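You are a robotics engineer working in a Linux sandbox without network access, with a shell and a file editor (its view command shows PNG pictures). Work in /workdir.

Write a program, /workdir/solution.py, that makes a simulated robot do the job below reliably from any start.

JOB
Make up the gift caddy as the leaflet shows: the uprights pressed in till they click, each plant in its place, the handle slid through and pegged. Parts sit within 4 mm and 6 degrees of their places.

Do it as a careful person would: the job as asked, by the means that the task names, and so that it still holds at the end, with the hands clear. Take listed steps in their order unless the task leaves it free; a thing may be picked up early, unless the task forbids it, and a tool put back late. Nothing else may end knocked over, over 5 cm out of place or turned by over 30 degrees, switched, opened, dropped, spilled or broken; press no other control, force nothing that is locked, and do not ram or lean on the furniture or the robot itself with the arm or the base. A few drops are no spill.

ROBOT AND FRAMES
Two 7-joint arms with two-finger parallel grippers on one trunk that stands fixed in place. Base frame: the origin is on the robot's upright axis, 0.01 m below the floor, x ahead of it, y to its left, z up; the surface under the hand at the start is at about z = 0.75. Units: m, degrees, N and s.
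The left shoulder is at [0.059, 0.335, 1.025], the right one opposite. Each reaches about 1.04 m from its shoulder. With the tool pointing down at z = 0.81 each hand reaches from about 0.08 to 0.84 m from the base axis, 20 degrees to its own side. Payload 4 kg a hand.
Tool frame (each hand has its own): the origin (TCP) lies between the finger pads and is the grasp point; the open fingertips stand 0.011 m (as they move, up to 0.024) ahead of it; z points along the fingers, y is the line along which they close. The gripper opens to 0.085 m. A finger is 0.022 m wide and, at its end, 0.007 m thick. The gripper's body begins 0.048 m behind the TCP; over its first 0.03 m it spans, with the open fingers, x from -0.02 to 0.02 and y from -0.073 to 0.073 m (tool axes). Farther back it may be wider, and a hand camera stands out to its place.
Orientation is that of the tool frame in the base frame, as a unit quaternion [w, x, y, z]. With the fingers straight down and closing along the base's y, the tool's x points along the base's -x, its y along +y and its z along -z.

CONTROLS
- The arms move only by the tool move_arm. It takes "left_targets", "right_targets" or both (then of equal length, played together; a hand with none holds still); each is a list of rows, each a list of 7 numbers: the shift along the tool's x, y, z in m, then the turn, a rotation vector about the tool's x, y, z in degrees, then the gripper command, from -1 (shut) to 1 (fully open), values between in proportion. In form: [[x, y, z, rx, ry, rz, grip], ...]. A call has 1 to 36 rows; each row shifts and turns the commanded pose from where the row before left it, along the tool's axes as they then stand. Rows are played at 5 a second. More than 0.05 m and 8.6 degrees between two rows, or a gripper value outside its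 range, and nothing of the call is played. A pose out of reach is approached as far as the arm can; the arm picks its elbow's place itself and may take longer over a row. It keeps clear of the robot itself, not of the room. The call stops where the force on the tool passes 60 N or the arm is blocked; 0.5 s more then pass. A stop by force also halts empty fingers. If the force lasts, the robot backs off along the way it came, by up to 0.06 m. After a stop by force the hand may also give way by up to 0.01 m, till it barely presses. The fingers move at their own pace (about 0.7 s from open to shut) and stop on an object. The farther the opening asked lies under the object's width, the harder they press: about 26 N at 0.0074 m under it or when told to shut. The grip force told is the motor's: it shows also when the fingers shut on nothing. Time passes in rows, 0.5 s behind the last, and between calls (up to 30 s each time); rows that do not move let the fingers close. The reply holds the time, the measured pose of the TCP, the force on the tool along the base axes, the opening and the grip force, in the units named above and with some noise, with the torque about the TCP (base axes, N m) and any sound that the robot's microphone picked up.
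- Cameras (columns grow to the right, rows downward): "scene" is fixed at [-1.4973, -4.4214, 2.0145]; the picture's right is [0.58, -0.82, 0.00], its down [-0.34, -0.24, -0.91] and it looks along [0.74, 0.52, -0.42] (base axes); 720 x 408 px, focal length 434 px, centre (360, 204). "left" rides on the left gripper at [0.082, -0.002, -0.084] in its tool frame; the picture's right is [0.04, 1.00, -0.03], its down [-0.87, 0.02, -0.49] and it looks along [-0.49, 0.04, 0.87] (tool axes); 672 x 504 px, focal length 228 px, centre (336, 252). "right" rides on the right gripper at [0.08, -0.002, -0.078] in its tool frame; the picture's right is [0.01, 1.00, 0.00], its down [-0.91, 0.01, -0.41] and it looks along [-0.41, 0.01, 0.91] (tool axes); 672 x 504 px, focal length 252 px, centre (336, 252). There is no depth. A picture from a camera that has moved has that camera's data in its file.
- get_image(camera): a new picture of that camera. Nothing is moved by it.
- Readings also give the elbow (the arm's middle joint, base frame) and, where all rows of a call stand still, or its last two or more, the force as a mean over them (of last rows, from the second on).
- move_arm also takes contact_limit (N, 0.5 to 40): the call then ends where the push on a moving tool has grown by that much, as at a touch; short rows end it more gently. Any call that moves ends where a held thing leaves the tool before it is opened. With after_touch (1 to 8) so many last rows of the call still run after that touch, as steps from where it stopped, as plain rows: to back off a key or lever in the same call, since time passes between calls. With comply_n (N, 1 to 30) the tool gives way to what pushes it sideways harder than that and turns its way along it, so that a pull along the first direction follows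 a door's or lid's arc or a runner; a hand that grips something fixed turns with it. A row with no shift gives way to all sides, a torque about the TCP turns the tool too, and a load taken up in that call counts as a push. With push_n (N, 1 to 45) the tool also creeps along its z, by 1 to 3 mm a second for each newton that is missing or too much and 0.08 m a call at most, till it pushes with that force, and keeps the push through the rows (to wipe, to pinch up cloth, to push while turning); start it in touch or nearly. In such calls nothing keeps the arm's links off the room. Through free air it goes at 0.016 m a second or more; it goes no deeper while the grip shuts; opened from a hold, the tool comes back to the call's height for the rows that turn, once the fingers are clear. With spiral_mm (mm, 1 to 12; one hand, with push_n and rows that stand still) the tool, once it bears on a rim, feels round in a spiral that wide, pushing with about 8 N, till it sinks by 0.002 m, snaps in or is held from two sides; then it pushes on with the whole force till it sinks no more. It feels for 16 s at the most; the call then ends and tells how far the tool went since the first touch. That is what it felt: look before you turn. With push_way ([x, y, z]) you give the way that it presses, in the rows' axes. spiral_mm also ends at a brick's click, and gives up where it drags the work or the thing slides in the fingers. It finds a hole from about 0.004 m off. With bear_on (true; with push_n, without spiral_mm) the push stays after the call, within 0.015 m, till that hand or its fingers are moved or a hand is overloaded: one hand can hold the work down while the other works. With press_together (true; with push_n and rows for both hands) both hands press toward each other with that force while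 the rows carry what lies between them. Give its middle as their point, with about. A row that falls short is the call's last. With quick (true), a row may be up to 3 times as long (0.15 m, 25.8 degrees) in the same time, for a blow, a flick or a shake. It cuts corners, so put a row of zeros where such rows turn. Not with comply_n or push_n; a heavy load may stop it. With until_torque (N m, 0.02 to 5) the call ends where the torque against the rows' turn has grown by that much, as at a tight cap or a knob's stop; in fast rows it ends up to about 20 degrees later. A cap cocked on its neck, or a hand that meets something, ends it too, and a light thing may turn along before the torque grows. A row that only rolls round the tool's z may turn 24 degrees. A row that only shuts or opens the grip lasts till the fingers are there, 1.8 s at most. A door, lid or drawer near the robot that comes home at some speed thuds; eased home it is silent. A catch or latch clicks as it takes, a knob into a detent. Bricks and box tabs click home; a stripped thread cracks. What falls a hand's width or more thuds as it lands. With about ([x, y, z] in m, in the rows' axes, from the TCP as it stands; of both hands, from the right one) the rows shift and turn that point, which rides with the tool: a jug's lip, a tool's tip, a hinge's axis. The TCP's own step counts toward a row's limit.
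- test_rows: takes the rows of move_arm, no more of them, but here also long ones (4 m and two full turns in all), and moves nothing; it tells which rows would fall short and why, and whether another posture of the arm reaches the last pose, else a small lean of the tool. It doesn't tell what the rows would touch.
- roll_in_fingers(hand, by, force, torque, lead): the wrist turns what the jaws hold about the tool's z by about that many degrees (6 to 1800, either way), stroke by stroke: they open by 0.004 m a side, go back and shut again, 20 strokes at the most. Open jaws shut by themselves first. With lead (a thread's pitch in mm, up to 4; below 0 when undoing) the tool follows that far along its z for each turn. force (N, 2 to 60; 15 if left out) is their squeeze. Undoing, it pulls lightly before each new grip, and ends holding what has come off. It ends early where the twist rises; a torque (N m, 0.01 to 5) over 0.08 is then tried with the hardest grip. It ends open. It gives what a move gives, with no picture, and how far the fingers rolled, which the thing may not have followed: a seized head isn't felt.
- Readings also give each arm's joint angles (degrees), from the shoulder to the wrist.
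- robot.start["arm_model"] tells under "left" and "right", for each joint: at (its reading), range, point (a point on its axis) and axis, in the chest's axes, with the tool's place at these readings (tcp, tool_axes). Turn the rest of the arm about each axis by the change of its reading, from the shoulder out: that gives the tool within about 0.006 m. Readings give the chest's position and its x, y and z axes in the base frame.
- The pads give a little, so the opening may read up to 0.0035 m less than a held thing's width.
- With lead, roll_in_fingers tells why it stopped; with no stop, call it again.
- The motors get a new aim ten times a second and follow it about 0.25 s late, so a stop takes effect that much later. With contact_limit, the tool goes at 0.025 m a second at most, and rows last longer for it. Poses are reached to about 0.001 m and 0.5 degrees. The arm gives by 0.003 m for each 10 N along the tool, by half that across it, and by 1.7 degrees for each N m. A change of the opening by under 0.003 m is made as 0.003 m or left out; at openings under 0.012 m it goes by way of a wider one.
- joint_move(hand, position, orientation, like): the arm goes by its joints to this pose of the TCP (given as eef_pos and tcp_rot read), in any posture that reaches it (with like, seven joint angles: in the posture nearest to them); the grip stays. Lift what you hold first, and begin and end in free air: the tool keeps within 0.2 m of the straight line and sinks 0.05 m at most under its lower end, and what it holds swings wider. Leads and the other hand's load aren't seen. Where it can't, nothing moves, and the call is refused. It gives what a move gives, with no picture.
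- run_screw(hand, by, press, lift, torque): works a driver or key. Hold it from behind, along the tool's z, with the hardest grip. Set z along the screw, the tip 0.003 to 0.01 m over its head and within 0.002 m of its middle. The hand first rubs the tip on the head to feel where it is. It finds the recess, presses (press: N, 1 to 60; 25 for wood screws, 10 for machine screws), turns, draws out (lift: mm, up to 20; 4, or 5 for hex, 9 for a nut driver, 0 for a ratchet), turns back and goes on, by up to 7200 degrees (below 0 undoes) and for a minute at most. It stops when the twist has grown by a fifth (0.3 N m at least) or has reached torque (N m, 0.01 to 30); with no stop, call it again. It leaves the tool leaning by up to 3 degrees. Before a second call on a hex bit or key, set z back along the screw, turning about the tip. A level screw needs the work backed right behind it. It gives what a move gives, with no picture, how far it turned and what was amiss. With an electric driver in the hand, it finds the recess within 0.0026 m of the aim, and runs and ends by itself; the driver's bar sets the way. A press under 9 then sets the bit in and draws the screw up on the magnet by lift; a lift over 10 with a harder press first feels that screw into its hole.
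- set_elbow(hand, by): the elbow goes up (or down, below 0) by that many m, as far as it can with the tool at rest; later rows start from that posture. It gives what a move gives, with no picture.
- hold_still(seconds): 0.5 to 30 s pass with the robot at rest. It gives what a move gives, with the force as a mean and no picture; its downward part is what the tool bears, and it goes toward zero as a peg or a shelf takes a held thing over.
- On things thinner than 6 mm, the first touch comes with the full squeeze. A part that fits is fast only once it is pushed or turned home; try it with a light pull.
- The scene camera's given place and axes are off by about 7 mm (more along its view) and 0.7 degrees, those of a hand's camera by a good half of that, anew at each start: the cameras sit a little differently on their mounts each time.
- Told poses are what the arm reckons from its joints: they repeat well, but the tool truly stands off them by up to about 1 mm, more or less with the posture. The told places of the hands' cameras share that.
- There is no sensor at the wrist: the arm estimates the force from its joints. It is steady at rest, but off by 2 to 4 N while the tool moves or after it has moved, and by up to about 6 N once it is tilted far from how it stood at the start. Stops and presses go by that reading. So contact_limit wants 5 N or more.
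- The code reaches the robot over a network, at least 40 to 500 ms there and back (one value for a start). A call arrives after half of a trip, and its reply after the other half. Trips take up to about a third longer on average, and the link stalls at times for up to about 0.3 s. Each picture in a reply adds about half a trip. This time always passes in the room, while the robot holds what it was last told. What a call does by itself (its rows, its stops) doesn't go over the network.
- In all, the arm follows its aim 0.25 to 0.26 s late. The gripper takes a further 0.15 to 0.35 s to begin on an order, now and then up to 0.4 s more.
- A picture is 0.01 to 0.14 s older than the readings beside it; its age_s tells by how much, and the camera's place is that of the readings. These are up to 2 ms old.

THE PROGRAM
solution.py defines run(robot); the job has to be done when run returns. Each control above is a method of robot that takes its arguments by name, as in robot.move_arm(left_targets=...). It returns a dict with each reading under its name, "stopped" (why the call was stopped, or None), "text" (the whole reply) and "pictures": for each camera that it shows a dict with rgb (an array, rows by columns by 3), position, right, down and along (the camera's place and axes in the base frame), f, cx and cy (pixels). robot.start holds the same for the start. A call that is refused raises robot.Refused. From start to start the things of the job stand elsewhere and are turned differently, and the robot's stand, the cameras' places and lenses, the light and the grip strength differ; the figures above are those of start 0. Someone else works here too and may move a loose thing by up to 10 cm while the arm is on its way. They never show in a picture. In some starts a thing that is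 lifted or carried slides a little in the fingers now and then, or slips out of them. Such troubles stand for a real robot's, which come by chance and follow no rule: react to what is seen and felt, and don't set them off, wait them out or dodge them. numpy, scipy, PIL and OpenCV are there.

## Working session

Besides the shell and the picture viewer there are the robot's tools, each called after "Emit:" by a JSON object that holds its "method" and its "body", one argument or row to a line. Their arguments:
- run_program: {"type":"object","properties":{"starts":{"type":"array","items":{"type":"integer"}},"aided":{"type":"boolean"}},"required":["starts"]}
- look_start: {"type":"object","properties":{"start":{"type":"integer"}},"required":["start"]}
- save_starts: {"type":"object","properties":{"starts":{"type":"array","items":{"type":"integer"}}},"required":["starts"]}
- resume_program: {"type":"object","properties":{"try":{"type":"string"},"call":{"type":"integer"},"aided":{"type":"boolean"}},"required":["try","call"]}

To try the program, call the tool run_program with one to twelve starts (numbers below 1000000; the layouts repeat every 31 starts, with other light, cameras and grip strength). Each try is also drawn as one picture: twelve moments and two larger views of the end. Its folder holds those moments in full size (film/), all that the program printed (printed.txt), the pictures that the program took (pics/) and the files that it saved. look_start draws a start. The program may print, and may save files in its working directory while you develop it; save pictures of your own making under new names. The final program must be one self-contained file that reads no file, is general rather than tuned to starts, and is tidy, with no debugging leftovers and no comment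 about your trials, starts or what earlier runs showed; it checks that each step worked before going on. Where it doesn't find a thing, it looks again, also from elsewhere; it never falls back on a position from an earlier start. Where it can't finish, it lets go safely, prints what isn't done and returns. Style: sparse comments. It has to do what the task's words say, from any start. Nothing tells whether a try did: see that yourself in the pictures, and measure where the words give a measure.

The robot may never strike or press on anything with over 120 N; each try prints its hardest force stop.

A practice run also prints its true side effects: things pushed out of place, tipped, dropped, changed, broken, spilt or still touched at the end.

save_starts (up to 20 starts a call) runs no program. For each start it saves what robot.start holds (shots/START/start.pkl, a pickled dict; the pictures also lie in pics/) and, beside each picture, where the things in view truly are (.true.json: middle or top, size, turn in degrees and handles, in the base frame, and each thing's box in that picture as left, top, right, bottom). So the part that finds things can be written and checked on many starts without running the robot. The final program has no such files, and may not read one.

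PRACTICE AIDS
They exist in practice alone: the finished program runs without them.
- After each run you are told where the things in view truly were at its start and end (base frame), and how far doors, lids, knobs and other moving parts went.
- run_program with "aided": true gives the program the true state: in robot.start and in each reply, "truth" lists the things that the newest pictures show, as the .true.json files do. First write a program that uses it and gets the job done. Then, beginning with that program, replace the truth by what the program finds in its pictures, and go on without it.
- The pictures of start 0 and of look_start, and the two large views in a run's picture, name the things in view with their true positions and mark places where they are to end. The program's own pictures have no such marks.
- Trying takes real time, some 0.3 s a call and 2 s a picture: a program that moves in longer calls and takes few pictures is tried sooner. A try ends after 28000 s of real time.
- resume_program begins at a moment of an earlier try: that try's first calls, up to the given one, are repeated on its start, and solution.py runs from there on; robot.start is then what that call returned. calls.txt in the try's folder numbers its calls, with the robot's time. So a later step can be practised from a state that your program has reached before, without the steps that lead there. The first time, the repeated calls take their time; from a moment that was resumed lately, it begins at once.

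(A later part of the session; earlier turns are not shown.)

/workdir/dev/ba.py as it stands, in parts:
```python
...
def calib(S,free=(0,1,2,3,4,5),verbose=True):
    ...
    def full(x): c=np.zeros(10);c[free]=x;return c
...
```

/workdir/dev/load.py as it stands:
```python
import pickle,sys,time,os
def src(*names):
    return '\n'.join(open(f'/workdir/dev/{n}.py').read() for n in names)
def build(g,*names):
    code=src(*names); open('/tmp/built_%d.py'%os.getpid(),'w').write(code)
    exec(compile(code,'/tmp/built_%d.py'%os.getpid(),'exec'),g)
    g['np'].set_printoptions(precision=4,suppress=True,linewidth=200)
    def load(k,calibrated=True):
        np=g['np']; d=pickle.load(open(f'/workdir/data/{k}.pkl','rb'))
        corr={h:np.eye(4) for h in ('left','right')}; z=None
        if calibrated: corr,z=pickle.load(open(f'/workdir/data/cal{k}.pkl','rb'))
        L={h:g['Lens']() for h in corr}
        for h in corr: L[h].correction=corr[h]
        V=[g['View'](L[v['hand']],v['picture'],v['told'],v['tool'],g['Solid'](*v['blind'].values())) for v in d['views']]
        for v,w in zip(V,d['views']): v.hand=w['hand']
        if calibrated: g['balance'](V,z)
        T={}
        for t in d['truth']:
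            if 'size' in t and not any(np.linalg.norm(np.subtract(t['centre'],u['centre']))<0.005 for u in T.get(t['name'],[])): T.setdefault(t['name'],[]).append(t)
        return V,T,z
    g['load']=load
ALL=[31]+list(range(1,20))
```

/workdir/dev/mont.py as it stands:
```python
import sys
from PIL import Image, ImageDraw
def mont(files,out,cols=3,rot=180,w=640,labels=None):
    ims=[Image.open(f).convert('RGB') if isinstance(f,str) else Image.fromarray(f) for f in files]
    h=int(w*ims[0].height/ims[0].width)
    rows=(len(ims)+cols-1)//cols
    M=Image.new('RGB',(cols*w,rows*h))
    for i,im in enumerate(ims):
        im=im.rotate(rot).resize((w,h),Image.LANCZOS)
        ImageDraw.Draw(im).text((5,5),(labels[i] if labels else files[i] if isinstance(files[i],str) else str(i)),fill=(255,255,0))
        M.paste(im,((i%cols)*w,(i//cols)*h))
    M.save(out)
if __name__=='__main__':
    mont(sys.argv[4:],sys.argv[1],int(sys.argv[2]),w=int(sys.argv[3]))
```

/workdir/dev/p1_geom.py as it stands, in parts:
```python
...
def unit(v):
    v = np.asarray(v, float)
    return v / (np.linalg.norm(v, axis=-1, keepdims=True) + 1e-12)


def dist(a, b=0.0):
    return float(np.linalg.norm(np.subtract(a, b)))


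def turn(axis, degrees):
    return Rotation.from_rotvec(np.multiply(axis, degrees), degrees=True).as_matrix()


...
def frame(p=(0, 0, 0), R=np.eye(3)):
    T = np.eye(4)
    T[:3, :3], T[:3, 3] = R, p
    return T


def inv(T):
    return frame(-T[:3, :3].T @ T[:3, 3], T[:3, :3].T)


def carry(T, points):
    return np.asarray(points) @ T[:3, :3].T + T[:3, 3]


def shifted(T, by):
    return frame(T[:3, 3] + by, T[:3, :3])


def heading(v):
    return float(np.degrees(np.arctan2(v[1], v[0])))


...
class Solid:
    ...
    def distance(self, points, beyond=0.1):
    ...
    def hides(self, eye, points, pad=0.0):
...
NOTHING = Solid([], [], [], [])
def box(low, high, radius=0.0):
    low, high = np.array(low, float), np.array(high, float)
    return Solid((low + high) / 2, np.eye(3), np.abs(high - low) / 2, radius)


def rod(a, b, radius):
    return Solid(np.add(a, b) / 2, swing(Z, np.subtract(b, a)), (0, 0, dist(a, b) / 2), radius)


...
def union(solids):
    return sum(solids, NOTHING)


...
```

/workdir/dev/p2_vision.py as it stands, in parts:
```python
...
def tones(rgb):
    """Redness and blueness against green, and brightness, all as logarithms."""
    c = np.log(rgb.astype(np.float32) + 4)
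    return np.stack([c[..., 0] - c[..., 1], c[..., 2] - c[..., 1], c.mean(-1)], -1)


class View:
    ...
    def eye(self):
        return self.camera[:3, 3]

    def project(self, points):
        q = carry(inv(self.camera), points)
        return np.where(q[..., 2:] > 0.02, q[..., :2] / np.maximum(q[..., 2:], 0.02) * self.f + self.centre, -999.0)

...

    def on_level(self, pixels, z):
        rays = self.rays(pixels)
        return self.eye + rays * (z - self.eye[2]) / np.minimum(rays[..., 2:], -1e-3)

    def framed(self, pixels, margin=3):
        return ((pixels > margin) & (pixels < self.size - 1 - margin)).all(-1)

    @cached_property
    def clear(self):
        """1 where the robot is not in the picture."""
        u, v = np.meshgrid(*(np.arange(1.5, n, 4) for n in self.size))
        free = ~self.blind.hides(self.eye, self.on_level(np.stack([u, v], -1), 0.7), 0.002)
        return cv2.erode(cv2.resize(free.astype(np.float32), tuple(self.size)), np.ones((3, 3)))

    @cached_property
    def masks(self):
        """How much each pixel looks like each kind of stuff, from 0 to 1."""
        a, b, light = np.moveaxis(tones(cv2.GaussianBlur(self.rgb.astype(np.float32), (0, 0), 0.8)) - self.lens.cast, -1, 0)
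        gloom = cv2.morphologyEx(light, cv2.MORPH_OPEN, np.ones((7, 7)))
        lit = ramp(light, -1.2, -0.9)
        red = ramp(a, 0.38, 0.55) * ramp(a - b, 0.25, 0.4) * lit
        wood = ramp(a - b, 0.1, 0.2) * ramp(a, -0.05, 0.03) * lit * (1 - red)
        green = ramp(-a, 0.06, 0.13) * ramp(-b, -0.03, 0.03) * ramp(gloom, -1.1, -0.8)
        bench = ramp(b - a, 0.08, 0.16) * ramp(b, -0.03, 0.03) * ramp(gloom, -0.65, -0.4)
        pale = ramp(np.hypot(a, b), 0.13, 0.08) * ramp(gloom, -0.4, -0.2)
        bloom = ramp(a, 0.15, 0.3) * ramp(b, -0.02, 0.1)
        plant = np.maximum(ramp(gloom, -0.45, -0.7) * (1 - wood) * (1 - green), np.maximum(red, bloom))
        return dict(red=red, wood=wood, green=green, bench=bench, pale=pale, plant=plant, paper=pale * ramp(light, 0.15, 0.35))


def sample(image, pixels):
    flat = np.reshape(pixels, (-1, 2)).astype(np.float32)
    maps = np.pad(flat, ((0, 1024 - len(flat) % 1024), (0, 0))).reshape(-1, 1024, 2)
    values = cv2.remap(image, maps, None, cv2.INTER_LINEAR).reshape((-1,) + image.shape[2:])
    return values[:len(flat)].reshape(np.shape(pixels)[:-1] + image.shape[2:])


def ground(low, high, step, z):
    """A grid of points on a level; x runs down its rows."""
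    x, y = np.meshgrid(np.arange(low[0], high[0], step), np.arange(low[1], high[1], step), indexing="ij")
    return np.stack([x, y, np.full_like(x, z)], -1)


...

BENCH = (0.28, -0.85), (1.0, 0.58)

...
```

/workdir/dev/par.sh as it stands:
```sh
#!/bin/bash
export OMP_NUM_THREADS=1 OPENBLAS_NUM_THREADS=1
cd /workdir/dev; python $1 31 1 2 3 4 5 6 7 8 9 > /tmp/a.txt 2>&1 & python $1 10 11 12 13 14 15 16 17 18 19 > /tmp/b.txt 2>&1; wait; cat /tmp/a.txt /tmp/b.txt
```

View /workdir/pics/m.png

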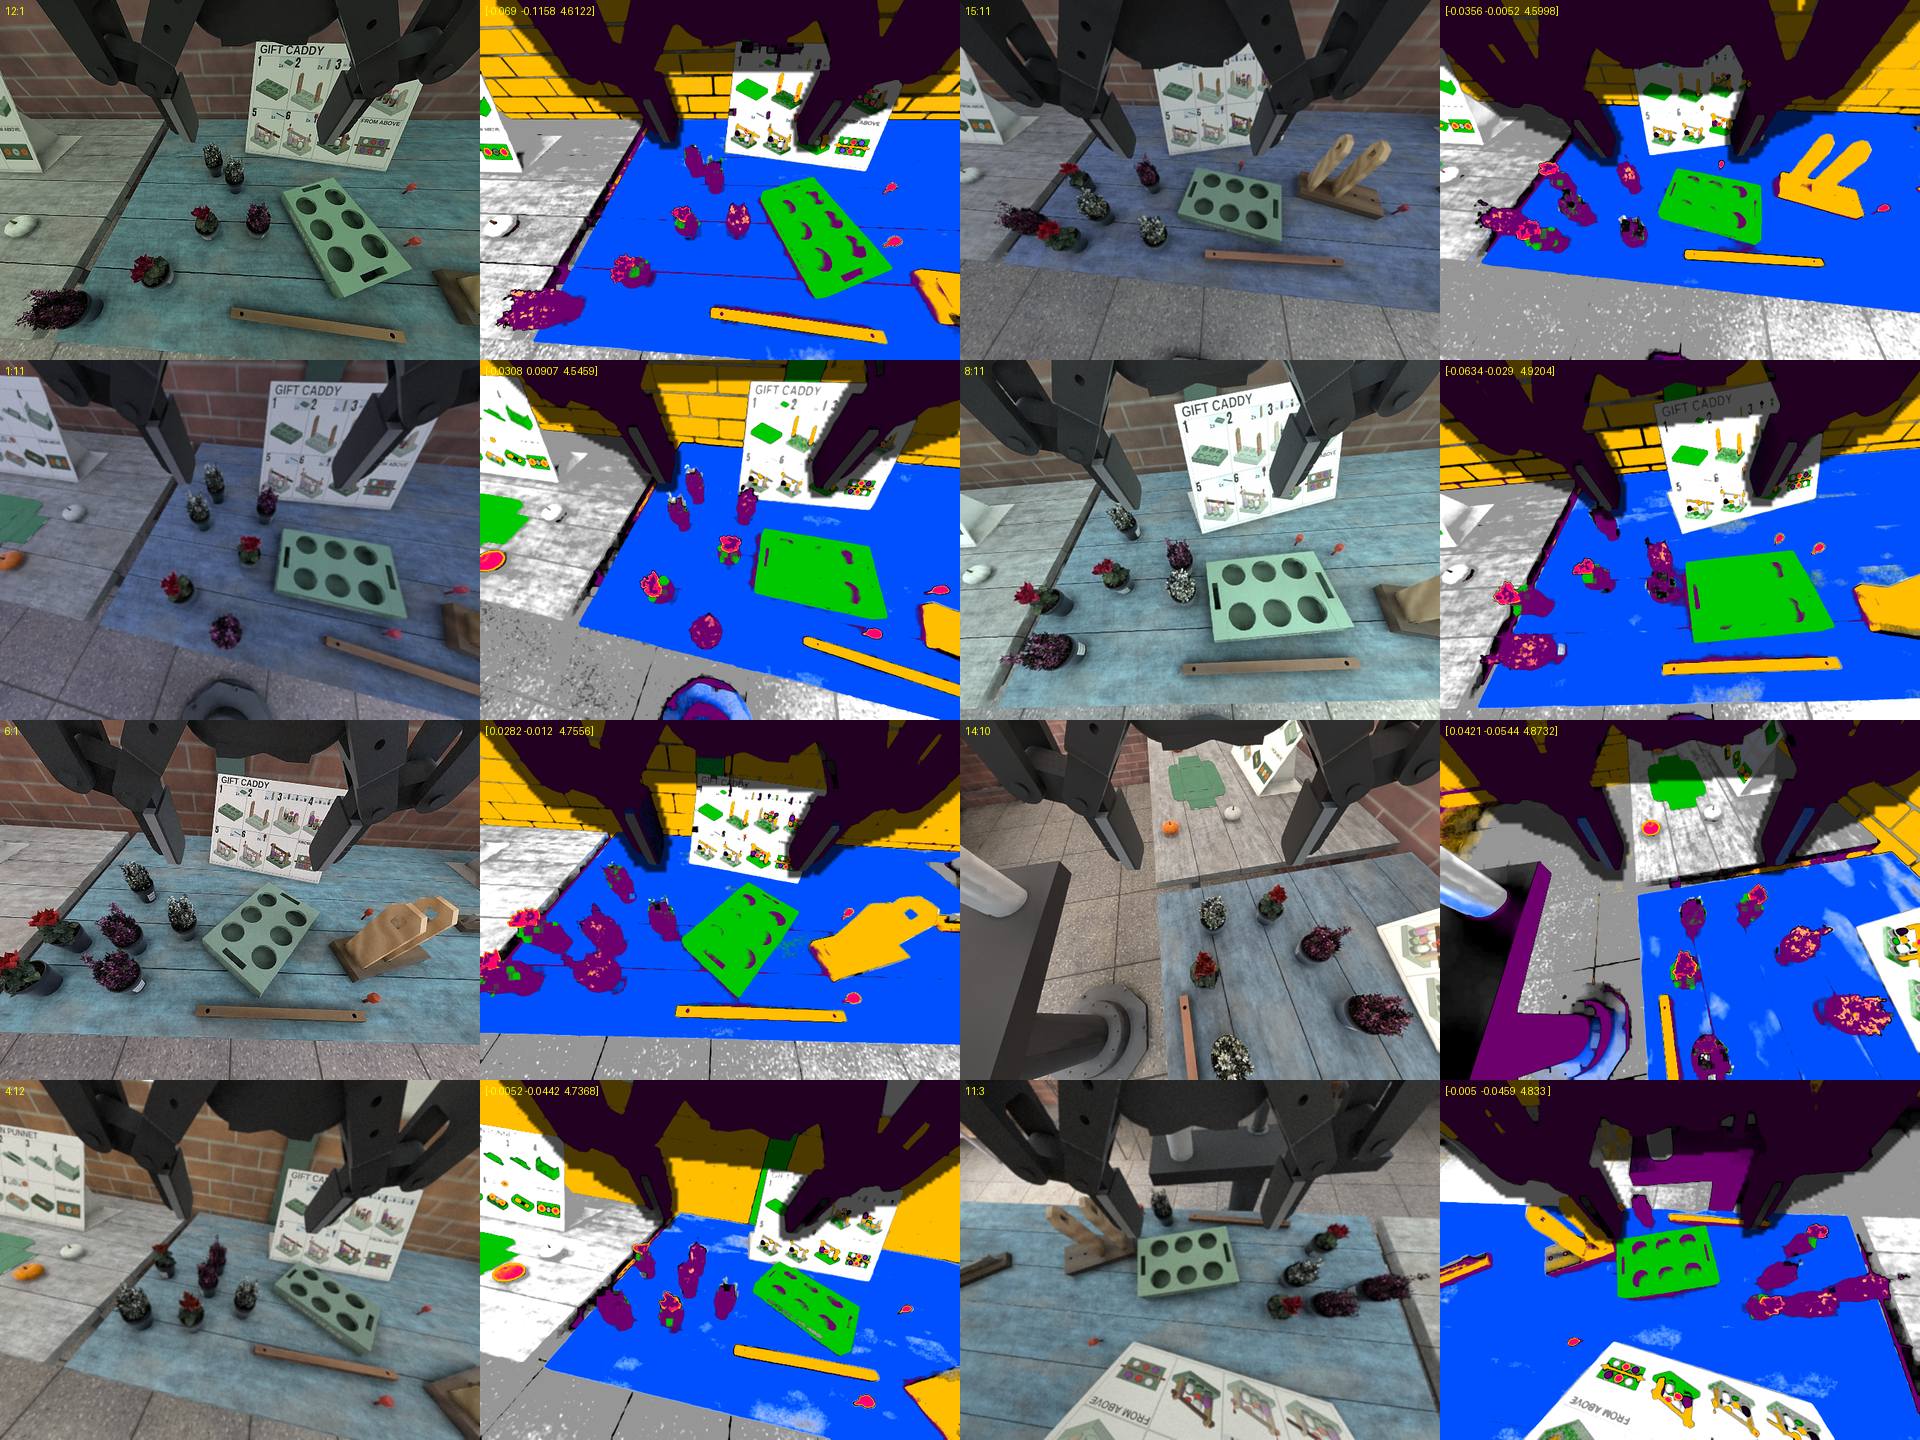

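```bash
cd /workdir/dev && cat > p2b_parts.py <<'E'


# ---------------------------------------------------------------- the kit's shapes, at their nominal size

def loft(ring_a, ring_b, ends=(True, True), sides=True, creases=False, step=0.005):
    """Edge samples of a body between two polygons: point, tangent, both faces' normals, and if a crease shows.

    Seen from ring_b's side, the rings run anticlockwise round a body and clockwise round a hole."""
    a, b = np.array(ring_a, float), np.array(ring_b, float)
    axis, walls = unit(b.mean(0) - a.mean(0)), unit(np.cross(np.roll(a, -1, 0) - a, b - a))
    edges = []
    for i in range(len(a)):
        j = (i + 1) % len(a)
        edges += [(a[i], a[j], walls[i], -axis, False)] * ends[0] + [(b[i], b[j], walls[i], axis, creases)] * ends[1]
        edges += [(a[i], b[i], walls[i - 1], walls[i], False)] * sides
    rows = []
    for p, q, m, n, crease in edges:
        count = int(dist(p, q) / step) + 1
        rows += [np.r_[p + (q - p) * t, unit(q - p), m, n, crease] for t in (np.arange(count) + 0.5) / count]
    return np.array(rows)


def oblong(a, b, centre=(0, 0)):
    return np.array([(-a, -b), (a, -b), (a, b), (-a, b)]) + centre


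def circle(radius, centre=(0, 0), count=24):
    t = np.arange(count) * 2 * np.pi / count
    return np.c_[np.cos(t), np.sin(t)] * radius * (1 + 3.3 / count ** 2) + centre


def prism(polygon, low, high, axis=2, **options):
    rings = [np.roll(np.c_[polygon, np.full(len(polygon), v)], axis + 1, 1) for v in (low, high)]
    return loft(*rings, **options)


class Shape:
    def __init__(self, name, stuff, solid, outline, cover=None):
        self.name, self.stuff, self.solid, self.outline = name, stuff, solid, np.concatenate(outline)
        self.cover = cover or solid


CADDY_TOP, POT_FLOOR, SLOT_X, SLOT_FLOOR = 0.040, 0.004, 0.1133, 0.0055
POT_X, POT_Y = 0.068, 0.044
UPRIGHT_TOP, WINDOW_Z, IN_HOLDER = 0.188, 0.160, 0.004
BAR_END, BAR_HOLE = 0.154, 0.133
PIN, PEG_TOP = 0.0267, 0.0432
RIM = dict(ends=(False, True), sides=False, creases=True)

CADDY = Shape("caddy", "green", box((-0.128, -0.082, 0), (0.128, 0.082, CADDY_TOP)),
              [prism(oblong(0.128, 0.082), 0, CADDY_TOP, ends=(False, True), creases=True, step=0.007)]
              + [prism(circle(0.02635, (x, y))[::-1], 0, CADDY_TOP, step=0.01, **RIM)
                 for x in (-POT_X, 0, POT_X) for y in (-POT_Y, POT_Y)]
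              + [prism(oblong(0.0063, 0.0285, (x, 0))[::-1], 0, CADDY_TOP, **RIM) for x in (-SLOT_X, SLOT_X)])
UPRIGHT = Shape("upright", "wood", box((-0.006, -0.028, 0), (0.006, 0.028, UPRIGHT_TOP)),
                [prism([(-0.028, 0), (0.028, 0), (0.028, 0.171), (0.014, UPRIGHT_TOP), (-0.014, UPRIGHT_TOP), (-0.028, 0.171)],
                       -0.006, 0.006, 0, step=0.004),
                 prism(oblong(0.0085, 0.0105, (0, WINDOW_Z))[::-1], -0.006, 0.006, 0, sides=False, step=0.003)],
                union([box((-0.006, -0.028, 0), (0.006, 0.028, 0.1495)), box((-0.006, -0.014, 0.1705), (0.006, 0.014, UPRIGHT_TOP))]
                      + [box((-0.006, s * 0.0085, 0.1495), (0.006, s * 0.028, 0.171)) for s in (1, -1)]))
BAR = Shape("bar", "wood", box((-BAR_END, -0.008, -0.01), (BAR_END, 0.008, 0.01)),
            [prism(oblong(0.008, 0.01), -BAR_END, BAR_END, 0, step=0.004)]
            + [prism(circle(0.00355, (x, 0), 12)[::-1], -top, top, **RIM) if top > 0 else
               prism(circle(0.00355, (x, 0), 12), -top, top, **RIM) for x in (-BAR_HOLE, BAR_HOLE) for top in (0.01, -0.01)])
PEG = Shape("peg", "red", box((-0.007, -0.007, PIN), (0.007, 0.007, PEG_TOP)) + rod((0, 0, 0.003), (0, 0, PIN), 0.0028),
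            [prism(circle(0.008), PIN, PEG_TOP, step=0.0025), prism(circle(0.0028, count=12), 0.002, PIN, ends=(False, False), step=0.0025)],
            box((-0.0055, -0.0055, PIN), (0.0055, 0.0055, PEG_TOP)))
POT = loft(np.c_[circle(0.02025), np.zeros(24)], np.c_[circle(0.027), np.full(24, 0.052)], ends=(True, False), step=0.004)
PLANT_TOP = {"white": 0.1335, "purple": 0.139, "red": 0.1175}
PLANT = Shape("plant", "plant", rod((0, 0, 0.015), (0, 0, 0.03), 0.022) + rod((0, 0, 0.055), (0, 0, 0.1), 0.027), [POT],
              rod((0, 0, 0.065), (0, 0, 0.1), 0.027))
LEAN = frame(R=turn(Y, 25))
SHEET = prism(oblong(0.21, 0.146, (0, 0.146)), 0, 0.002, 0, step=0.01)
SHEET[:, :12] = (SHEET[:, :12].reshape(-1, 3) @ LEAN[:3, :3].T).reshape(-1, 12)
LEAFLET = Shape("leaflet", "paper", box((0, -0.21, 0), (0.002, 0.21, 0.292)).at(LEAN), [SHEET])


class Thing:
    def __init__(self, shape, pose, scale=1.0):
        self.shape, self.pose, self.scale = shape, pose, scale

    @property
    def solid(self):
        return self.shape.solid.at(self.pose, self.scale)

    def point(self, *local):
        return carry(self.pose, np.multiply(local, self.scale))


# ---------------------------------------------------------------- finding things

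def hull(views, stuff, points, cover=NOTHING):
    """Near 1 where the views agree on that stuff; one that shows the bench there counts heavily against."""
    yes, no = 0.0, 0.15
    for view in views:
        pixels, masks = view.project(points), view.masks
        weight = sample(view.clear, pixels) * np.minimum(0.4 / np.linalg.norm(points - view.eye, axis=-1), 1) ** 2
        weight *= ~cover.hides(view.eye, points, 0.004)
        empty = masks["bench"] if stuff == "paper" else np.maximum(masks["bench"], masks["pale"])
        yes = yes + weight * sample(masks[stuff], pixels)
        no = no + weight * sample((1 - masks[stuff]) * (0.5 + 3.5 * empty), pixels)
    return (yes / (yes + no)).astype(np.float32)


def search(views, stuff, solid, levels, table, yaws=(0,), count=1, apart=0.03, area=BENCH, cover=NOTHING, step=0.003):
    """Slides a solid over the bench; returns the best places as (score, pose)."""
    radius = (np.abs(solid.centre[:, :2]).sum(1) + np.linalg.norm(solid.half, axis=1) + solid.radius).max() + 0.02
    radius = np.ceil(radius / step) * step
    slices = [hull(views, stuff, ground(*area, step, table + z), cover) for z in levels]
    best, best_yaw = np.full(slices[0].shape, -1.0), np.zeros(slices[0].shape)
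    for yaw in yaws:
        score = 0
        for z, seen in zip(levels, slices):
            d = solid.at(frame(R=turn(Z, yaw))).distance(ground((-radius,) * 2, (radius + step / 2,) * 2, step, z))
            inside, outside = d < 0.001, (d > 0.005) & (d < 0.015)
            score = score + cv2.filter2D(seen, -1, (inside / inside.sum() - outside / outside.sum()).astype(np.float32),
                                         borderType=cv2.BORDER_CONSTANT) / len(levels)
        best_yaw[score > best], best = yaw, np.maximum(best, score)
    grid, found = ground(*area, step, table), []
    for _ in range(count):
        k = np.unravel_index(best.argmax(), best.shape)
        found.append((float(best[k]), frame(grid[k], turn(Z, best_yaw[k]))))
        best[np.linalg.norm(grid - grid[k], axis=-1) < apart] = -1
    return found


class Edges:
    """Where a view shows a thing's edges, searched within `reach` pixels of where they should be."""

    def __init__(self, view, thing, reach, cover=NOTHING):
        outline, T = thing.shape.outline, thing.pose
        points = carry(T, outline[:, :3] * thing.scale)
        tangent, m, n = (outline[:, k:k + 3] @ T[:3, :3].T for k in (3, 6, 9))
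        sight = unit(view.eye - points)
        facing = np.stack([(m * sight).sum(1), (n * sight).sum(1)])
        keep = np.flatnonzero((facing.max(0) > 0) & ((facing.min(0) < 0) | (outline[:, 12] > 0))
                              & (np.abs((tangent * sight).sum(1)) < 0.97) & (sample(view.clear, view.project(points)) > 0.9))
        outward = unit(m + n)[keep]
        keep = keep[~(cover + thing.shape.cover.at(T, thing.scale)).hides(view.eye, points[keep] + 0.0005 * outward)]
        pixels = view.project(points[keep])
        along = unit(view.project(points[keep] + 0.001 * tangent[keep]) - pixels)
        normal = along[:, ::-1] * (1, -1)
        body = np.where(outline[keep, 12:] > 0, m[keep], (m + n)[keep])
        normal *= np.sign((normal * (view.project(points[keep] + 0.0003 * body) - pixels)).sum(1, keepdims=True) + 1e-9)

        offsets = np.arange(-reach - 3, reach + 3.1, 0.5)
        spots = pixels[:, None] + offsets[:, None] * normal[:, None]
        strip = np.mean([sample(view.smooth, spots + t * along[:, None]) for t in (-1, 0, 1)], 0)
        slope = np.linalg.norm(strip[:, 6:-4] - strip[:, 4:-6], axis=-1)
        slope = np.pad(slope, ((0, 0), (5, 5)))
        like = sample(view.masks[thing.shape.stuff], spots)
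        inner, outer = np.roll(like, 5, 1), np.roll(like, -6, 1)
        peak = (slope >= np.roll(slope, 1, 1)) & (slope >= np.roll(slope, -1, 1)) & (np.abs(offsets) <= reach)
        score = peak * np.sqrt(slope) * (0.1 + inner) * (1.3 - outer) * np.exp(-(offsets / reach) ** 2)
        k, rows = score.argmax(1).clip(1, len(offsets) - 2), np.arange(len(keep))
        before, at, after = (slope[rows, k + d] for d in (-1, 0, 1))
        shift = offsets[k] + np.clip(0.25 * (after - before) / np.maximum(2 * at - before - after, 1e-6), -0.5, 0.5)
        good = (score[rows, k] > 0) & (at > 2.5) & view.framed(pixels + shift[:, None] * normal, 4)
        self.view, self.expected = view, len(keep)
        self.local, self.normal = outline[keep[good], :3], normal[good]
        self.target = ((pixels * normal).sum(1) + shift)[good]
        self.weight = np.minimum(at / 10, 1)[good] ** 0.5 * (0.4 + 0.6 * inner[rows, k][good])

    def misses(self, pose, scale):
        return (self.view.project(carry(pose, self.local * scale)) * self.normal).sum(1) - self.target


def nudge(x):
    """A frame from a shift in mm and a turn in degrees."""
    return frame(np.multiply(x[:3], 0.001), turn(x[3:6], 1))


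def solve(residuals, play, spread):
    """Robust least squares; `play` is how far each unknown may plausibly be from zero."""
    x, play = np.zeros(len(play)), np.array(play, float)
    for _ in range(5):
        r = residuals(x * play)
        J = np.stack([(residuals((x + 0.01 * e) * play) - r) / 0.01 for e in np.eye(len(x))], 1)
        w = 0.25 / (spread ** 2 + r ** 2)
        H = J.T @ (J * w[:, None]) + np.eye(len(x))
        x = x - np.linalg.solve(H, J.T @ (w * r) + x)
    return x * play, np.sqrt(np.diag(np.linalg.inv(H))) * play


ON_BENCH = (20, 20, 0.2, 0.05, 0.05, 10)


def fit(views, thing, play=ON_BENCH, reaches=(8, 4, 2), cover=NOTHING, axes=None, stretch=0.0):
    """Moves the thing onto its edges in the views. Returns the share of its outline that was found there."""
    first, scale = thing.pose, thing.scale
    axes = frame(first[:3, 3]) if axes is None else axes

    def pose(x):
        return axes @ nudge(x) @ inv(axes) @ first

    x = np.zeros(7)
    for reach in reaches:
        edges = [Edges(view, thing, reach, cover) for view in views]
        if sum(len(e.local) for e in edges) < 8:
            return 0.0
        x, thing.doubt = solve(lambda x: np.concatenate([e.misses(pose(x), scale + x[6]) * e.weight for e in edges]),
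                               [*play, stretch], reach / 6, x)
        thing.pose, thing.scale = pose(x), scale + x[6]
    return sum((np.abs(e.misses(thing.pose, thing.scale)) < 0.8).sum() for e in edges) / sum(e.expected for e in edges)
E
python - <<'E'
s=open('p2b_parts.py').read()
s=s.replace('''def solve(residuals, play, spread):''','''def solve(residuals, play, spread, start):''').replace('''    x, play = np.zeros(len(play)), np.array(play, float)
''','''    play = np.array(play, float) + 1e-9
    x = start / play
''')
open('p2b_parts.py','w').write(s)
s=open('p2_vision.py').read()
s=s.replace('''    @cached_property
    def masks(self):''','''    @cached_property
    def smooth(self):
        return cv2.GaussianBlur(self.rgb.astype(np.float32), (0, 0), 0.7)

    @cached_property
    def masks(self):''').replace("tones(cv2.GaussianBlur(self.rgb.astype(np.float32), (0, 0), 0.8))","tones(self.smooth)")
open('p2_vision.py','w').write(s)
E
cat > t_find.py <<'E'
from load import *
build(globals(),'p1_geom','p2_vision','p2b_parts','p3_arm')
cv2.setNumThreads(1)
def err(th,L,c,sym=180):
    p=th.point(*c); t=min(L,key=lambda t:dist(t['centre'][:2],p[:2])); e=(p-t['centre'])*1000
    return '(%.1f %.1f %.1f %s)'%(*e,'%.1f'%((heading(th.pose[:,0])-t['yaw']+sym/2)%sym-sym/2) if sym else '')
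for k in ([int(a) for a in sys.argv[1:]] or ALL):
    V,T,z=load(k); t0=time.time(); out=[str(k)]
    sc,P=search(V,'green',CADDY.solid,[0.037],z,range(0,180,4),step=0.004)[0]
    c=Thing(CADDY,P); q=fit(V,c,(20,20,2,.1,.1,10),(12,8,4,2),stretch=0.05); s=c.scale
    out.append('cad %.2f %.2f %s ds %.1f'%(sc,q,err(c,T['plant caddy'],(0,0,.02)),(s*.308-T['handle bar'][0]['size'][0])*1000))
    sc,P=search(V,'wood',BAR.solid.at(frame((0,0,.01*s)),s),[0.016],z,range(0,180,2))[0]
    b=Thing(BAR,shifted(P,Z*.01*s),s); q=fit(V,b); out.append('bar %.2f %.2f %s'%(sc,q,err(b,T['handle bar'],(0,0,0))))
    for sc,P in search(V,'wood',UPRIGHT.solid.at(frame(),s),[0.07,0.12,0.17],z,range(0,180,8),3):
        u=Thing(UPRIGHT,shifted(P,Z*.004*s),s); q=fit(V,u,(20,20,1,1,1,10)); out.append('up %.2f %.2f %s'%(sc,q,err(u,T['handle upright'],(0,0,.094)) if sc>.3 else ''))
    print(*out,'%.0fs'%(time.time()-t0),flush=True)
E
./par.sh t_find.py
```

```text
31 cad 0.58 0.86 (0.1 0.4 -1.0 -0.0) ds -0.1 bar 0.86 0.92 (-0.5 -0.6 -0.2 -0.0) up 0.44 0.18 (369.1 767.9 -0.4 82.3) up 0.43 0.74 (-0.6 -0.3 -0.2 0.1) up 0.41 0.35 (-40.7 -561.0 -0.4 -18.7) 3s
1 cad 0.88 0.94 (0.2 0.5 0.3 -0.4) ds -0.1 bar 0.85 0.88 (-0.5 0.2 -0.7 -0.4) up 0.44 0.71 (-0.8 -0.2 0.3 -0.4) up 0.42 0.70 (-0.1 0.1 0.1 0.5) up 0.39 0.27 (472.7 1003.6 -0.2 -80.3) 2s
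2 cad 0.61 0.75 (-1.3 -0.3 1.7 -0.2) ds 1.1 bar 0.90 0.72 (-2.4 0.1 0.3 -0.2) up 0.38 0.66 (-1.6 -0.6 3.0 0.6) up 0.37 0.44 (-1.4 1.2 1.1 -2.1) up 0.30 0.26  3s
3 cad 0.61 0.92 (0.2 -0.6 -1.0 -0.3) ds -0.6 bar 0.81 0.88 (0.6 -0.0 -0.8 0.1) up 0.40 0.67 (-0.2 0.9 -1.4 0.5) up 0.39 0.23 (351.4 814.9 -0.0 71.1) up 0.39 0.78 (-0.1 0.3 -1.4 0.5) 2s
4 cad 0.81 0.84 (-0.6 1.2 -0.2 0.2) ds 0.4 bar 0.88 0.80 (-0.8 1.7 -0.1 -0.4) up 0.52 0.62 (-2.0 -0.2 0.4 0.2) up 0.51 0.27 (479.6 886.0 -0.6 57.9) up 0.46 0.62 (-0.4 0.8 0.2 -0.1) 3s
5 cad 0.57 0.83 (0.8 -0.4 1.0 0.2) ds 0.4 bar 0.84 0.86 (0.3 -0.3 0.3 0.5) up 0.50 0.72 (0.7 -0.0 0.5 -0.4) up 0.47 0.70 (0.6 -0.9 0.4 -0.9) up 0.42 0.22 (376.6 545.2 1.1 -56.4) 3s
6 cad 0.55 0.95 (-0.6 0.1 -1.8 0.4) ds -0.4 bar 0.77 0.90 (-0.6 0.2 -1.0 0.3) up 0.36 0.44 (1.6 14.5 -1.9 -38.2) up 0.32 0.43 (424.4 -310.9 -2.0 75.4) up 0.31 0.35 (440.9 934.5 -1.0 81.1) 3s
7 cad 0.75 0.95 (0.2 0.2 -0.6 -0.2) ds -0.1 bar 0.89 0.94 (0.1 0.6 -0.7 0.4) up 0.41 0.74 (-0.2 1.0 -1.2 0.5) up 0.39 0.82 (0.3 0.9 -0.9 0.5) up 0.29 0.33  2s
8 cad 0.85 0.94 (0.2 -0.4 0.5 0.3) ds -0.6 bar 0.76 0.95 (0.1 -0.7 0.4 -0.2) up 0.49 0.31 (441.2 945.9 0.5 -88.2) up 0.45 0.24 (446.0 858.5 -0.7 -69.8) up 0.41 0.28 (451.1 887.8 -0.4 84.6) 2s
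9 cad 0.63 0.93 (0.7 0.9 0.2 -0.0) ds 0.7 bar 0.87 0.89 (-0.1 1.6 1.2 -0.2) up 0.41 0.76 (0.4 1.3 0.8 -0.4) up 0.36 0.80 (1.0 1.4 1.0 -0.6) up 0.32 0.28 (279.7 456.1 3.2 -87.9) 2s
10 cad 0.48 0.90 (0.7 1.6 0.4 0.3) ds -0.6 bar 0.88 0.87 (0.2 1.3 0.5 -0.3) up 0.36 0.78 (0.7 1.5 -0.1 0.3) up 0.33 0.71 (1.7 1.3 -0.4 0.1) up 0.32 0.34 (26.5 -11.7 -0.9 -65.5) 3s
11 cad 0.81 0.88 (-0.8 1.1 -1.1 0.5) ds -2.0 bar 0.79 0.84 (-0.4 0.5 -1.2 -0.1) up 0.46 0.72 (-0.0 1.6 -1.0 0.3) up 0.43 0.64 (-0.1 1.6 -0.8 0.2) up 0.37 0.35 (491.2 -156.6 -1.4 79.1) 2s
12 cad 0.76 0.97 (-0.0 1.3 -0.5 0.5) ds -0.7 bar 0.87 0.89 (-0.2 0.9 -0.1 -0.2) up 0.53 0.79 (-0.6 0.7 -0.4 -1.2) up 0.50 0.65 (-0.2 0.6 -0.7 0.0) up 0.47 0.27 (569.8 384.8 0.3 -81.7) 2s
13 cad 0.81 0.92 (-1.6 -0.5 1.5 -0.2) ds -0.4 bar 0.79 0.92 (-0.8 0.3 1.3 0.1) up 0.50 0.74 (-1.3 -0.2 0.6 0.9) up 0.48 0.67 (-1.0 -0.5 0.6 0.3) up 0.47 0.22 (422.7 737.4 -0.1 82.0) 2s
14 cad 0.81 0.94 (-1.9 0.5 1.6 -0.1) ds -1.7 bar 0.94 0.84 (-0.9 0.0 2.1 0.4) up 0.55 0.75 (-1.0 1.3 0.5 0.5) up 0.50 0.72 (-0.6 1.1 0.6 0.2) up 0.28 0.33  2s
15 cad 0.84 0.92 (0.7 0.2 0.8 0.3) ds -0.6 bar 0.91 0.91 (0.3 0.3 0.3 0.3) up 0.54 0.76 (1.4 -0.2 0.5 -0.3) up 0.53 0.71 (0.4 -0.2 0.8 -0.2) up 0.27 0.32  2s
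16 cad 0.63 0.93 (-0.2 -0.5 -0.9 0.4) ds 0.5 bar 0.86 0.88 (-0.2 -0.5 -0.3 -0.3) up 0.45 0.78 (-0.3 -0.5 -0.4 -0.3) up 0.42 0.73 (0.1 -0.2 -0.2 -0.2) up 0.39 0.29 (430.5 -297.6 -1.1 -85.9) 3s
17 cad 0.83 0.93 (0.8 -0.6 -0.3 -0.2) ds -0.1 bar 0.95 0.92 (0.4 -0.2 -0.1 0.0) up 0.51 0.75 (0.2 -0.8 -0.2 0.2) up 0.47 0.79 (0.4 -1.2 -0.1 -0.3) up 0.35 0.36 (284.1 774.6 -2.5 84.6) 2s
18 cad 0.80 0.92 (-0.0 -1.4 -0.2 -0.2) ds -0.2 bar 0.89 0.90 (-0.1 -0.6 0.3 -0.5) up 0.49 0.28 (465.4 -238.2 0.8 87.1) up 0.45 0.25 (459.9 -209.4 1.3 84.2) up 0.43 0.20 (461.1 -177.6 1.7 -78.9) 2s
19 cad 0.79 0.91 (0.4 0.3 -0.4 -0.1) ds 0.1 bar 0.83 0.94 (-0.1 0.1 -0.1 0.5) up 0.52 0.81 (0.2 -0.8 0.1 0.3) up 0.49 0.63 (0.3 -0.5 0.2 0.5) up 0.36 0.27 (268.8 916.1 -0.5 50.5) 2s
```

```bash
cd /workdir/dev && python - <<'E'
s=open('p2b_parts.py').read()
s=s.replace('''        empty = masks["bench"]''','''        if stuff == "wood":
            weight *= view.on_level(pixels, 0.74)[..., 0] < WALL
        empty = masks["bench"]''')
s+='''

def settle(views, things, table):
    """Adjusts the cameras' mounts, the kit's size and the things on the bench together; returns the bench's height."""
    lenses = list(dict.fromkeys(v.lens for v in views))
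    mounts, poses, scale = [lens.correction for lens in lenses], [t.pose for t in things], things[0].scale

    def apply(x):
        moves = x[2:].reshape(-1, 6)
        for lens, mount, move in zip(lenses, mounts, moves):
            lens.correction = mount @ nudge(move)
        for thing, pose, move in zip(things, poses, moves[len(lenses):]):
            thing.scale = scale + x[1]
            at = np.r_[pose[:2, 3], table + x[0] / 1000 + (pose[2, 3] - table) * thing.scale / scale]
            thing.pose = frame(at) @ nudge(move) @ frame(R=pose[:3, :3])

    def residuals(x):
        apply(x)
        return np.concatenate([e.misses(t.pose, t.scale) * e.weight for t, e in edges])

    play = [2, 0.02] + [3, 3, 3, 0.12, 0.12, 0.12] * len(lenses)
    play += [p for t in things for p in (5, 5, 0.2, *[1 if t.shape is UPRIGHT else 0.05] * 2, 3)]
    x = np.zeros(len(play))
    for reach in (3, 2):
        edges = [(t, Edges(v, t, reach, union(o.solid for o in things if o is not t))) for t in things for v in views]
        edges = [(t, e) for t, e in edges if len(e.local)]
        x = solve(residuals, play, reach / 6, x)[0]
        apply(x)
    settle.info=np.median(np.abs(residuals(x)))
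    return table + x[0] / 1000
'''
open('p2b_parts.py','w').write(s)
s=open('p2_vision.py').read()
s=s.replace("BENCH = (0.28, -0.85), (1.0, 0.58)","BENCH, WALL = ((0.28, -0.85), (0.96, 0.58)), 1.04")
open('p2_vision.py','w').write(s)
E
cat > t_find.py <<'E'
from load import *
build(globals(),'p1_geom','p2_vision','p2b_parts','p3_arm')
cv2.setNumThreads(1)
def err(th,L,c,sym=180):
    p=th.point(*c); t=min(L,key=lambda t:dist(t['centre'][:2],p[:2])); e=(p-t['centre'])*1000
    return '(%.1f %.1f %.1f %s)'%(*e,'%.1f'%((heading(th.pose[:,0])-t['yaw']+sym/2)%sym-sym/2) if sym else '')
for k in ([int(a) for a in sys.argv[1:]] or ALL):
    V,T,z=load(k); t0=time.time(); out=[str(k)]
    sc,P=search(V,'green',CADDY.solid,[0.037],z,range(0,180,4),step=0.004)[0]
    c=Thing(CADDY,P); q=fit(V,c,(20,20,.5,.1,.1,10),(12,8,4,2),stretch=0.05); s=c.scale; c.pose[2,3]=z
    sc,P=search(V,'wood',BAR.solid.at(frame((0,0,.01*s)),s),[0.016],z,range(0,180,2))[0]
    b=Thing(BAR,shifted(P,Z*.01*s),s); q=fit(V,b); U=[]
    for sc,P in search(V,'wood',UPRIGHT.solid.at(frame(),s),[0.045,0.09,0.13,0.17],z,range(0,180,8),5,apart=0.02):
        u=Thing(UPRIGHT,shifted(P,Z*.004*s),s); q=fit(V,u,(20,20,.2,1,1,10)); U.append((q,sc,u))
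    U.sort(key=lambda u:-u[0]); out+=['%.2f/%.2f'%u[:2] for u in U[:4]]
    U=[U[0][2],next(u[2] for u in U if dist(u[2].pose[:3,3],U[0][2].pose[:3,3])>0.03)]
    old=[v.lens.correction for v in (V[0],V[-1])]
    z=settle(V,[c,b]+U,z)
    out+=['dz %.1f ds %.1f m %.2f'%((z-T['plant caddy'][0]['foot_top_z'][0])*1000,(c.scale*.308-T['handle bar'][0]['size'][0])*1000,settle.info),err(c,T['plant caddy'],(0,0,.02)),err(b,T['handle bar'],(0,0,0))]+[err(u,T['handle upright'],(0,0,.094)) for u in U]
    out+=['%.1f'%(1000*dist(o[:3,3],v.lens.correction[:3,3])) for o,v in zip(old,(V[0],V[-1]))]
    pickle.dump(({v.hand:v.lens.correction for v in V},z),open(f'/workdir/data/cal2_{k}.pkl','wb'))
    print(*out,'%.0fs'%(time.time()-t0),flush=True)
E
./par.sh t_find.py
```

```text
31 0.73/0.39 0.68/0.33 0.42/0.30 0.40/0.28 dz -0.6 ds -0.3 m 0.21 (-0.1 0.5 -1.0 -0.0) (-0.5 -0.6 -0.0 -0.0) (-0.5 -0.1 -0.1 0.1) (0.4 -0.2 -0.2 -0.3) 0.3 1.1 4s
1 0.71/0.41 0.69/0.37 0.40/0.21 0.37/0.27 dz -0.8 ds -0.3 m 0.20 (0.3 0.4 -0.2 -0.4) (-0.3 0.1 -0.8 -0.4) (-0.4 -0.2 0.1 -0.4) (0.3 0.2 -0.1 0.6) 1.3 0.4 5s
2 0.59/0.34 0.46/0.26 0.39/0.35 0.31/0.25 dz 2.1 ds 0.7 m 0.33 (-1.0 -0.0 1.8 -0.2) (-1.7 -0.2 2.0 -0.2) (-1.6 -0.4 2.8 0.4) (-0.6 -7.1 2.1 16.6) 1.8 2.3 5s
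3 0.78/0.36 0.66/0.37 0.35/0.28 0.34/0.28 dz 0.1 ds -0.5 m 0.16 (0.3 -0.4 -0.3 -0.3) (0.4 0.1 -0.6 0.1) (-0.1 0.1 -0.5 0.3) (-0.2 0.7 -0.5 0.3) 1.4 1.4 6s
4 0.62/0.42 0.60/0.49 0.38/0.27 0.35/0.28 dz -0.3 ds -0.3 m 0.26 (-0.7 0.6 -0.7 0.2) (-0.6 1.2 -0.1 -0.4) (-0.7 0.2 -0.7 -0.1) (-1.4 0.1 -0.6 -0.2) 2.7 1.2 4s
5 0.72/0.46 0.70/0.43 0.37/0.31 0.35/0.27 dz 1.8 ds 0.1 m 0.20 (0.7 -0.1 1.8 0.3) (0.4 -0.4 1.1 0.5) (0.9 0.1 1.4 -0.3) (0.9 -0.9 1.4 -0.6) 1.4 1.1 5s
6 0.78/0.28 0.73/0.28 0.44/0.32 0.42/0.29 dz -0.8 ds -0.4 m 0.15 (-0.6 0.1 -1.6 0.4) (-0.6 0.2 -0.8 0.4) (-0.7 0.2 -0.9 0.3) (-0.4 0.3 -0.9 0.4) 0.4 0.5 4s
7 0.82/0.37 0.73/0.39 0.42/0.25 0.39/0.26 dz -0.3 ds -0.5 m 0.14 (-0.0 0.1 0.2 -0.2) (0.0 0.6 0.0 0.4) (0.2 1.0 -0.5 0.5) (-0.2 1.2 -0.7 0.5) 0.2 0.7 4s
8 0.76/0.38 0.75/0.36 0.45/0.32 0.40/0.29 dz 0.3 ds -0.7 m 0.17 (0.3 -0.3 0.3 0.3) (0.3 -0.6 0.3 -0.3) (-0.4 -0.1 0.2 -0.6) (0.2 -0.2 0.3 -0.2) 0.2 0.9 5s
9 0.73/0.33 0.69/0.38 0.40/0.29 0.40/0.26 dz 2.8 ds 0.4 m 0.19 (0.5 0.9 1.4 -0.0) (0.1 1.6 1.2 -0.2) (0.9 1.3 1.9 -0.6) (0.4 1.2 1.9 -0.4) 1.0 0.8 4s
10 0.78/0.33 0.71/0.30 0.34/0.30 0.33/0.26 dz 0.2 ds -0.6 m 0.24 (0.7 1.4 1.0 0.3) (0.0 1.3 1.4 -0.3) (0.8 1.5 0.5 0.4) (1.8 1.1 0.2 0.3) 1.4 1.8 4s
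11 0.73/0.42 0.63/0.38 0.45/0.26 0.36/0.27 dz -1.0 ds -1.5 m 0.27 (-0.8 1.0 -1.7 0.5) (-0.5 0.5 -1.3 -0.1) (0.0 1.4 -1.4 0.3) (-0.3 1.4 -1.4 0.0) 0.2 1.4 4s
12 0.78/0.49 0.66/0.46 0.38/0.31 0.37/0.28 dz 0.8 ds -0.7 m 0.14 (-0.1 1.2 0.1 0.5) (-0.4 0.7 -0.0 -0.1) (-0.6 0.6 -0.0 -0.9) (-0.2 0.6 -0.2 -0.0) 0.6 0.9 4s
13 0.74/0.46 0.67/0.44 0.37/0.27 0.31/0.28 dz 1.6 ds -0.4 m 0.21 (-1.4 -0.5 1.9 -0.1) (-0.6 0.3 2.1 0.1) (-1.2 -0.1 1.4 0.9) (-0.9 -0.4 1.5 0.4) 1.2 0.6 4s
14 0.74/0.51 0.70/0.46 0.40/0.29 0.39/0.27 dz 1.5 ds -1.6 m 0.21 (-1.7 0.6 1.3 -0.1) (-0.8 0.2 1.8 0.4) (-1.0 1.2 0.5 0.4) (-0.6 1.0 0.6 0.2) 0.2 1.8 4s
15 0.75/0.50 0.70/0.48 0.41/0.31 0.32/0.26 dz 1.5 ds -0.9 m 0.23 (0.7 0.4 1.8 0.3) (0.3 0.5 1.7 0.3) (1.2 -0.1 1.8 -0.3) (0.4 -0.1 1.9 -0.2) 1.7 0.8 7s
16 0.78/0.41 0.74/0.39 0.46/0.25 0.41/0.25 dz -0.6 ds 0.3 m 0.16 (-0.0 -0.5 -0.7 0.4) (0.1 -0.5 -0.0 -0.3) (-0.3 -0.4 -0.1 -0.2) (0.3 -0.2 -0.0 -0.2) 0.7 0.6 7s
17 0.79/0.42 0.75/0.46 0.39/0.28 0.36/0.29 dz 0.7 ds -0.3 m 0.19 (0.7 -0.6 0.2 -0.2) (0.3 -0.2 0.3 -0.0) (0.3 -1.1 0.2 -0.0) (0.1 -0.8 0.1 0.2) 0.3 1.3 5s
18 0.72/0.39 0.64/0.36 0.30/0.24 0.30/0.25 dz 0.7 ds -0.2 m 0.23 (-0.1 -1.1 -0.4 -0.2) (-0.1 -0.3 0.3 -0.5) (0.2 -0.6 0.5 -0.5) (-0.3 -0.5 0.5 0.5) 0.5 1.0 5s
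19 0.81/0.47 0.63/0.44 0.35/0.26 0.34/0.26 dz 0.1 ds -0.2 m 0.19 (0.2 0.4 -0.7 -0.1) (-0.0 0.2 -0.2 0.5) (0.2 -0.5 -0.2 0.4) (0.3 -0.4 -0.2 0.4) 1.1 1.2 4s
```

```bash
cd /workdir/dev && cat > t_fing.py <<'E'
from load import *
from mont import mont
build(globals(),'p1_geom','p2_vision','p2b_parts','p3_arm')
ims=[];lab=[]
for k in [31,1,2,4,6,9,14,16,19,11]:
    V,T,z=load(k)
    for h in ('right','left'):
        W=[v for v in V if v.hand==h]
        # plane x=+0.011 (finger side facing the camera)
        y,zz=np.meshgrid(np.arange(-0.07,0.07,0.00025),np.arange(0.018,-0.012,-0.00025))
        P=np.stack([np.full_like(y,0.011),y,zz],-1)
        im=np.median([sample(v.rgb,v.project(carry(v.tool,P))) for v in W],0)
        im=(255*(im/255)**0.6).astype(np.uint8)
        for yy in(-.0425,.0425,-.05,.05): im[::3,int(round((yy+.07)/.00025))]=(255,255,0)
        im[int(round(.007/.00025)),::3]=(255,255,0)
        ims.append(im); lab.append(f'{k} {h}')
mont(ims,'/workdir/pics/m.png',2,rot=0,w=840,labels=lab)
E
python t_fing.py; cd ..; python - <<'E'
import pickle,sys
sys.path.insert(0,'dev')
from ba import *
for k in (2,4,1):
  d=pickle.load(open(f'data/{k}.pkl','rb'))
  for h in ('right','left'):
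    S=[v['picture'] for v in d['views'] if v['hand']==h]
    print(k,h,[p.get('age_s') for p in S]); calib(S); calib(S,range(8))
E
```

```text
2 right [0.097, 0.094, 0.098, 0.102, 0.079, 0.092, 0.106]
1813 19 med 0.4064699375086582 0.10924760440656107 [ 0.0028  0.003  -0.0121  0.0025 -0.0015  0.0025  0.      0.      0.      0.    ]
1813 19 med 0.4064699375086582 0.10972874698980176 [ 0.0026  0.003  -0.0115  0.0025 -0.0012  0.0025 -0.0007  0.0009  0.      0.    ]
2 left [0.094, 0.101, 0.081, 0.095, 0.079, 0.102]
952 13 med 1.710313325512843 0.4410614649902138 [ 0.0034 -0.0008 -0.0115 -0.0045  0.0043 -0.0077  0.      0.      0.      0.    ]
952 13 med 1.710313325512843 0.436250480540334 [ 0.0034 -0.0006 -0.0077 -0.0034  0.0043 -0.0084 -0.0052  0.0017  0.      0.    ]
4 right [0.102, 0.131, 0.108, 0.121, 0.108, 0.111, 0.109]
1557 18 med 0.23826765157725316 0.11175619681801358 [ 0.0001  0.0032 -0.0033  0.0034 -0.0013  0.0014  0.      0.      0.      0.    ]
1557 18 med 0.23826765157725316 0.10756509252284106 [ 0.0003  0.0032 -0.0043  0.0034 -0.0016  0.0011  0.0014 -0.0013  0.      0.    ]
4 left [0.117, 0.116, 0.127, 0.114, 0.102, 0.113]
535 10 med 0.4138337466821952 0.19949676256743284 [ 0.0025  0.0012  0.0026 -0.0026 -0.0025  0.0001  0.      0.      0.      0.    ]
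535 10 med 0.4138337466821952 0.19982728244777706 [ 0.0024  0.0013  0.0027 -0.0026 -0.0024 -0.0001 -0.0005 -0.0003  0.      0.    ]
1 right [0.036, 0.029, 0.045, 0.022, 0.033, 0.042, 0.044]
1534 18 med 0.23998839027345997 0.11083158086559926 [ 0.0002  0.0038 -0.0019 -0.0026  0.0012 -0.0015  0.      0.      0.      0.    ]
1534 18 med 0.23998839027345997 0.11203343625155647 [ 0.0002  0.0038 -0.0018 -0.0024  0.0011 -0.0015 -0.0004 -0.0006  0.      0.    ]
1 left [0.026, 0.021, 0.02, 0.05, 0.044, 0.052]
1011 14 med 0.875446937350631 0.1394231066447973 [-0.0008 -0.0004  0.0095 -0.0026  0.0071 -0.0047  0.      0.      0.      0.    ]
1011 14 med 0.875446937350631 0.13541561766973156 [-0.0006 -0.0005  0.0107 -0.0028  0.0068 -0.0041 -0.0005  0.0015  0.      0.    ]
```

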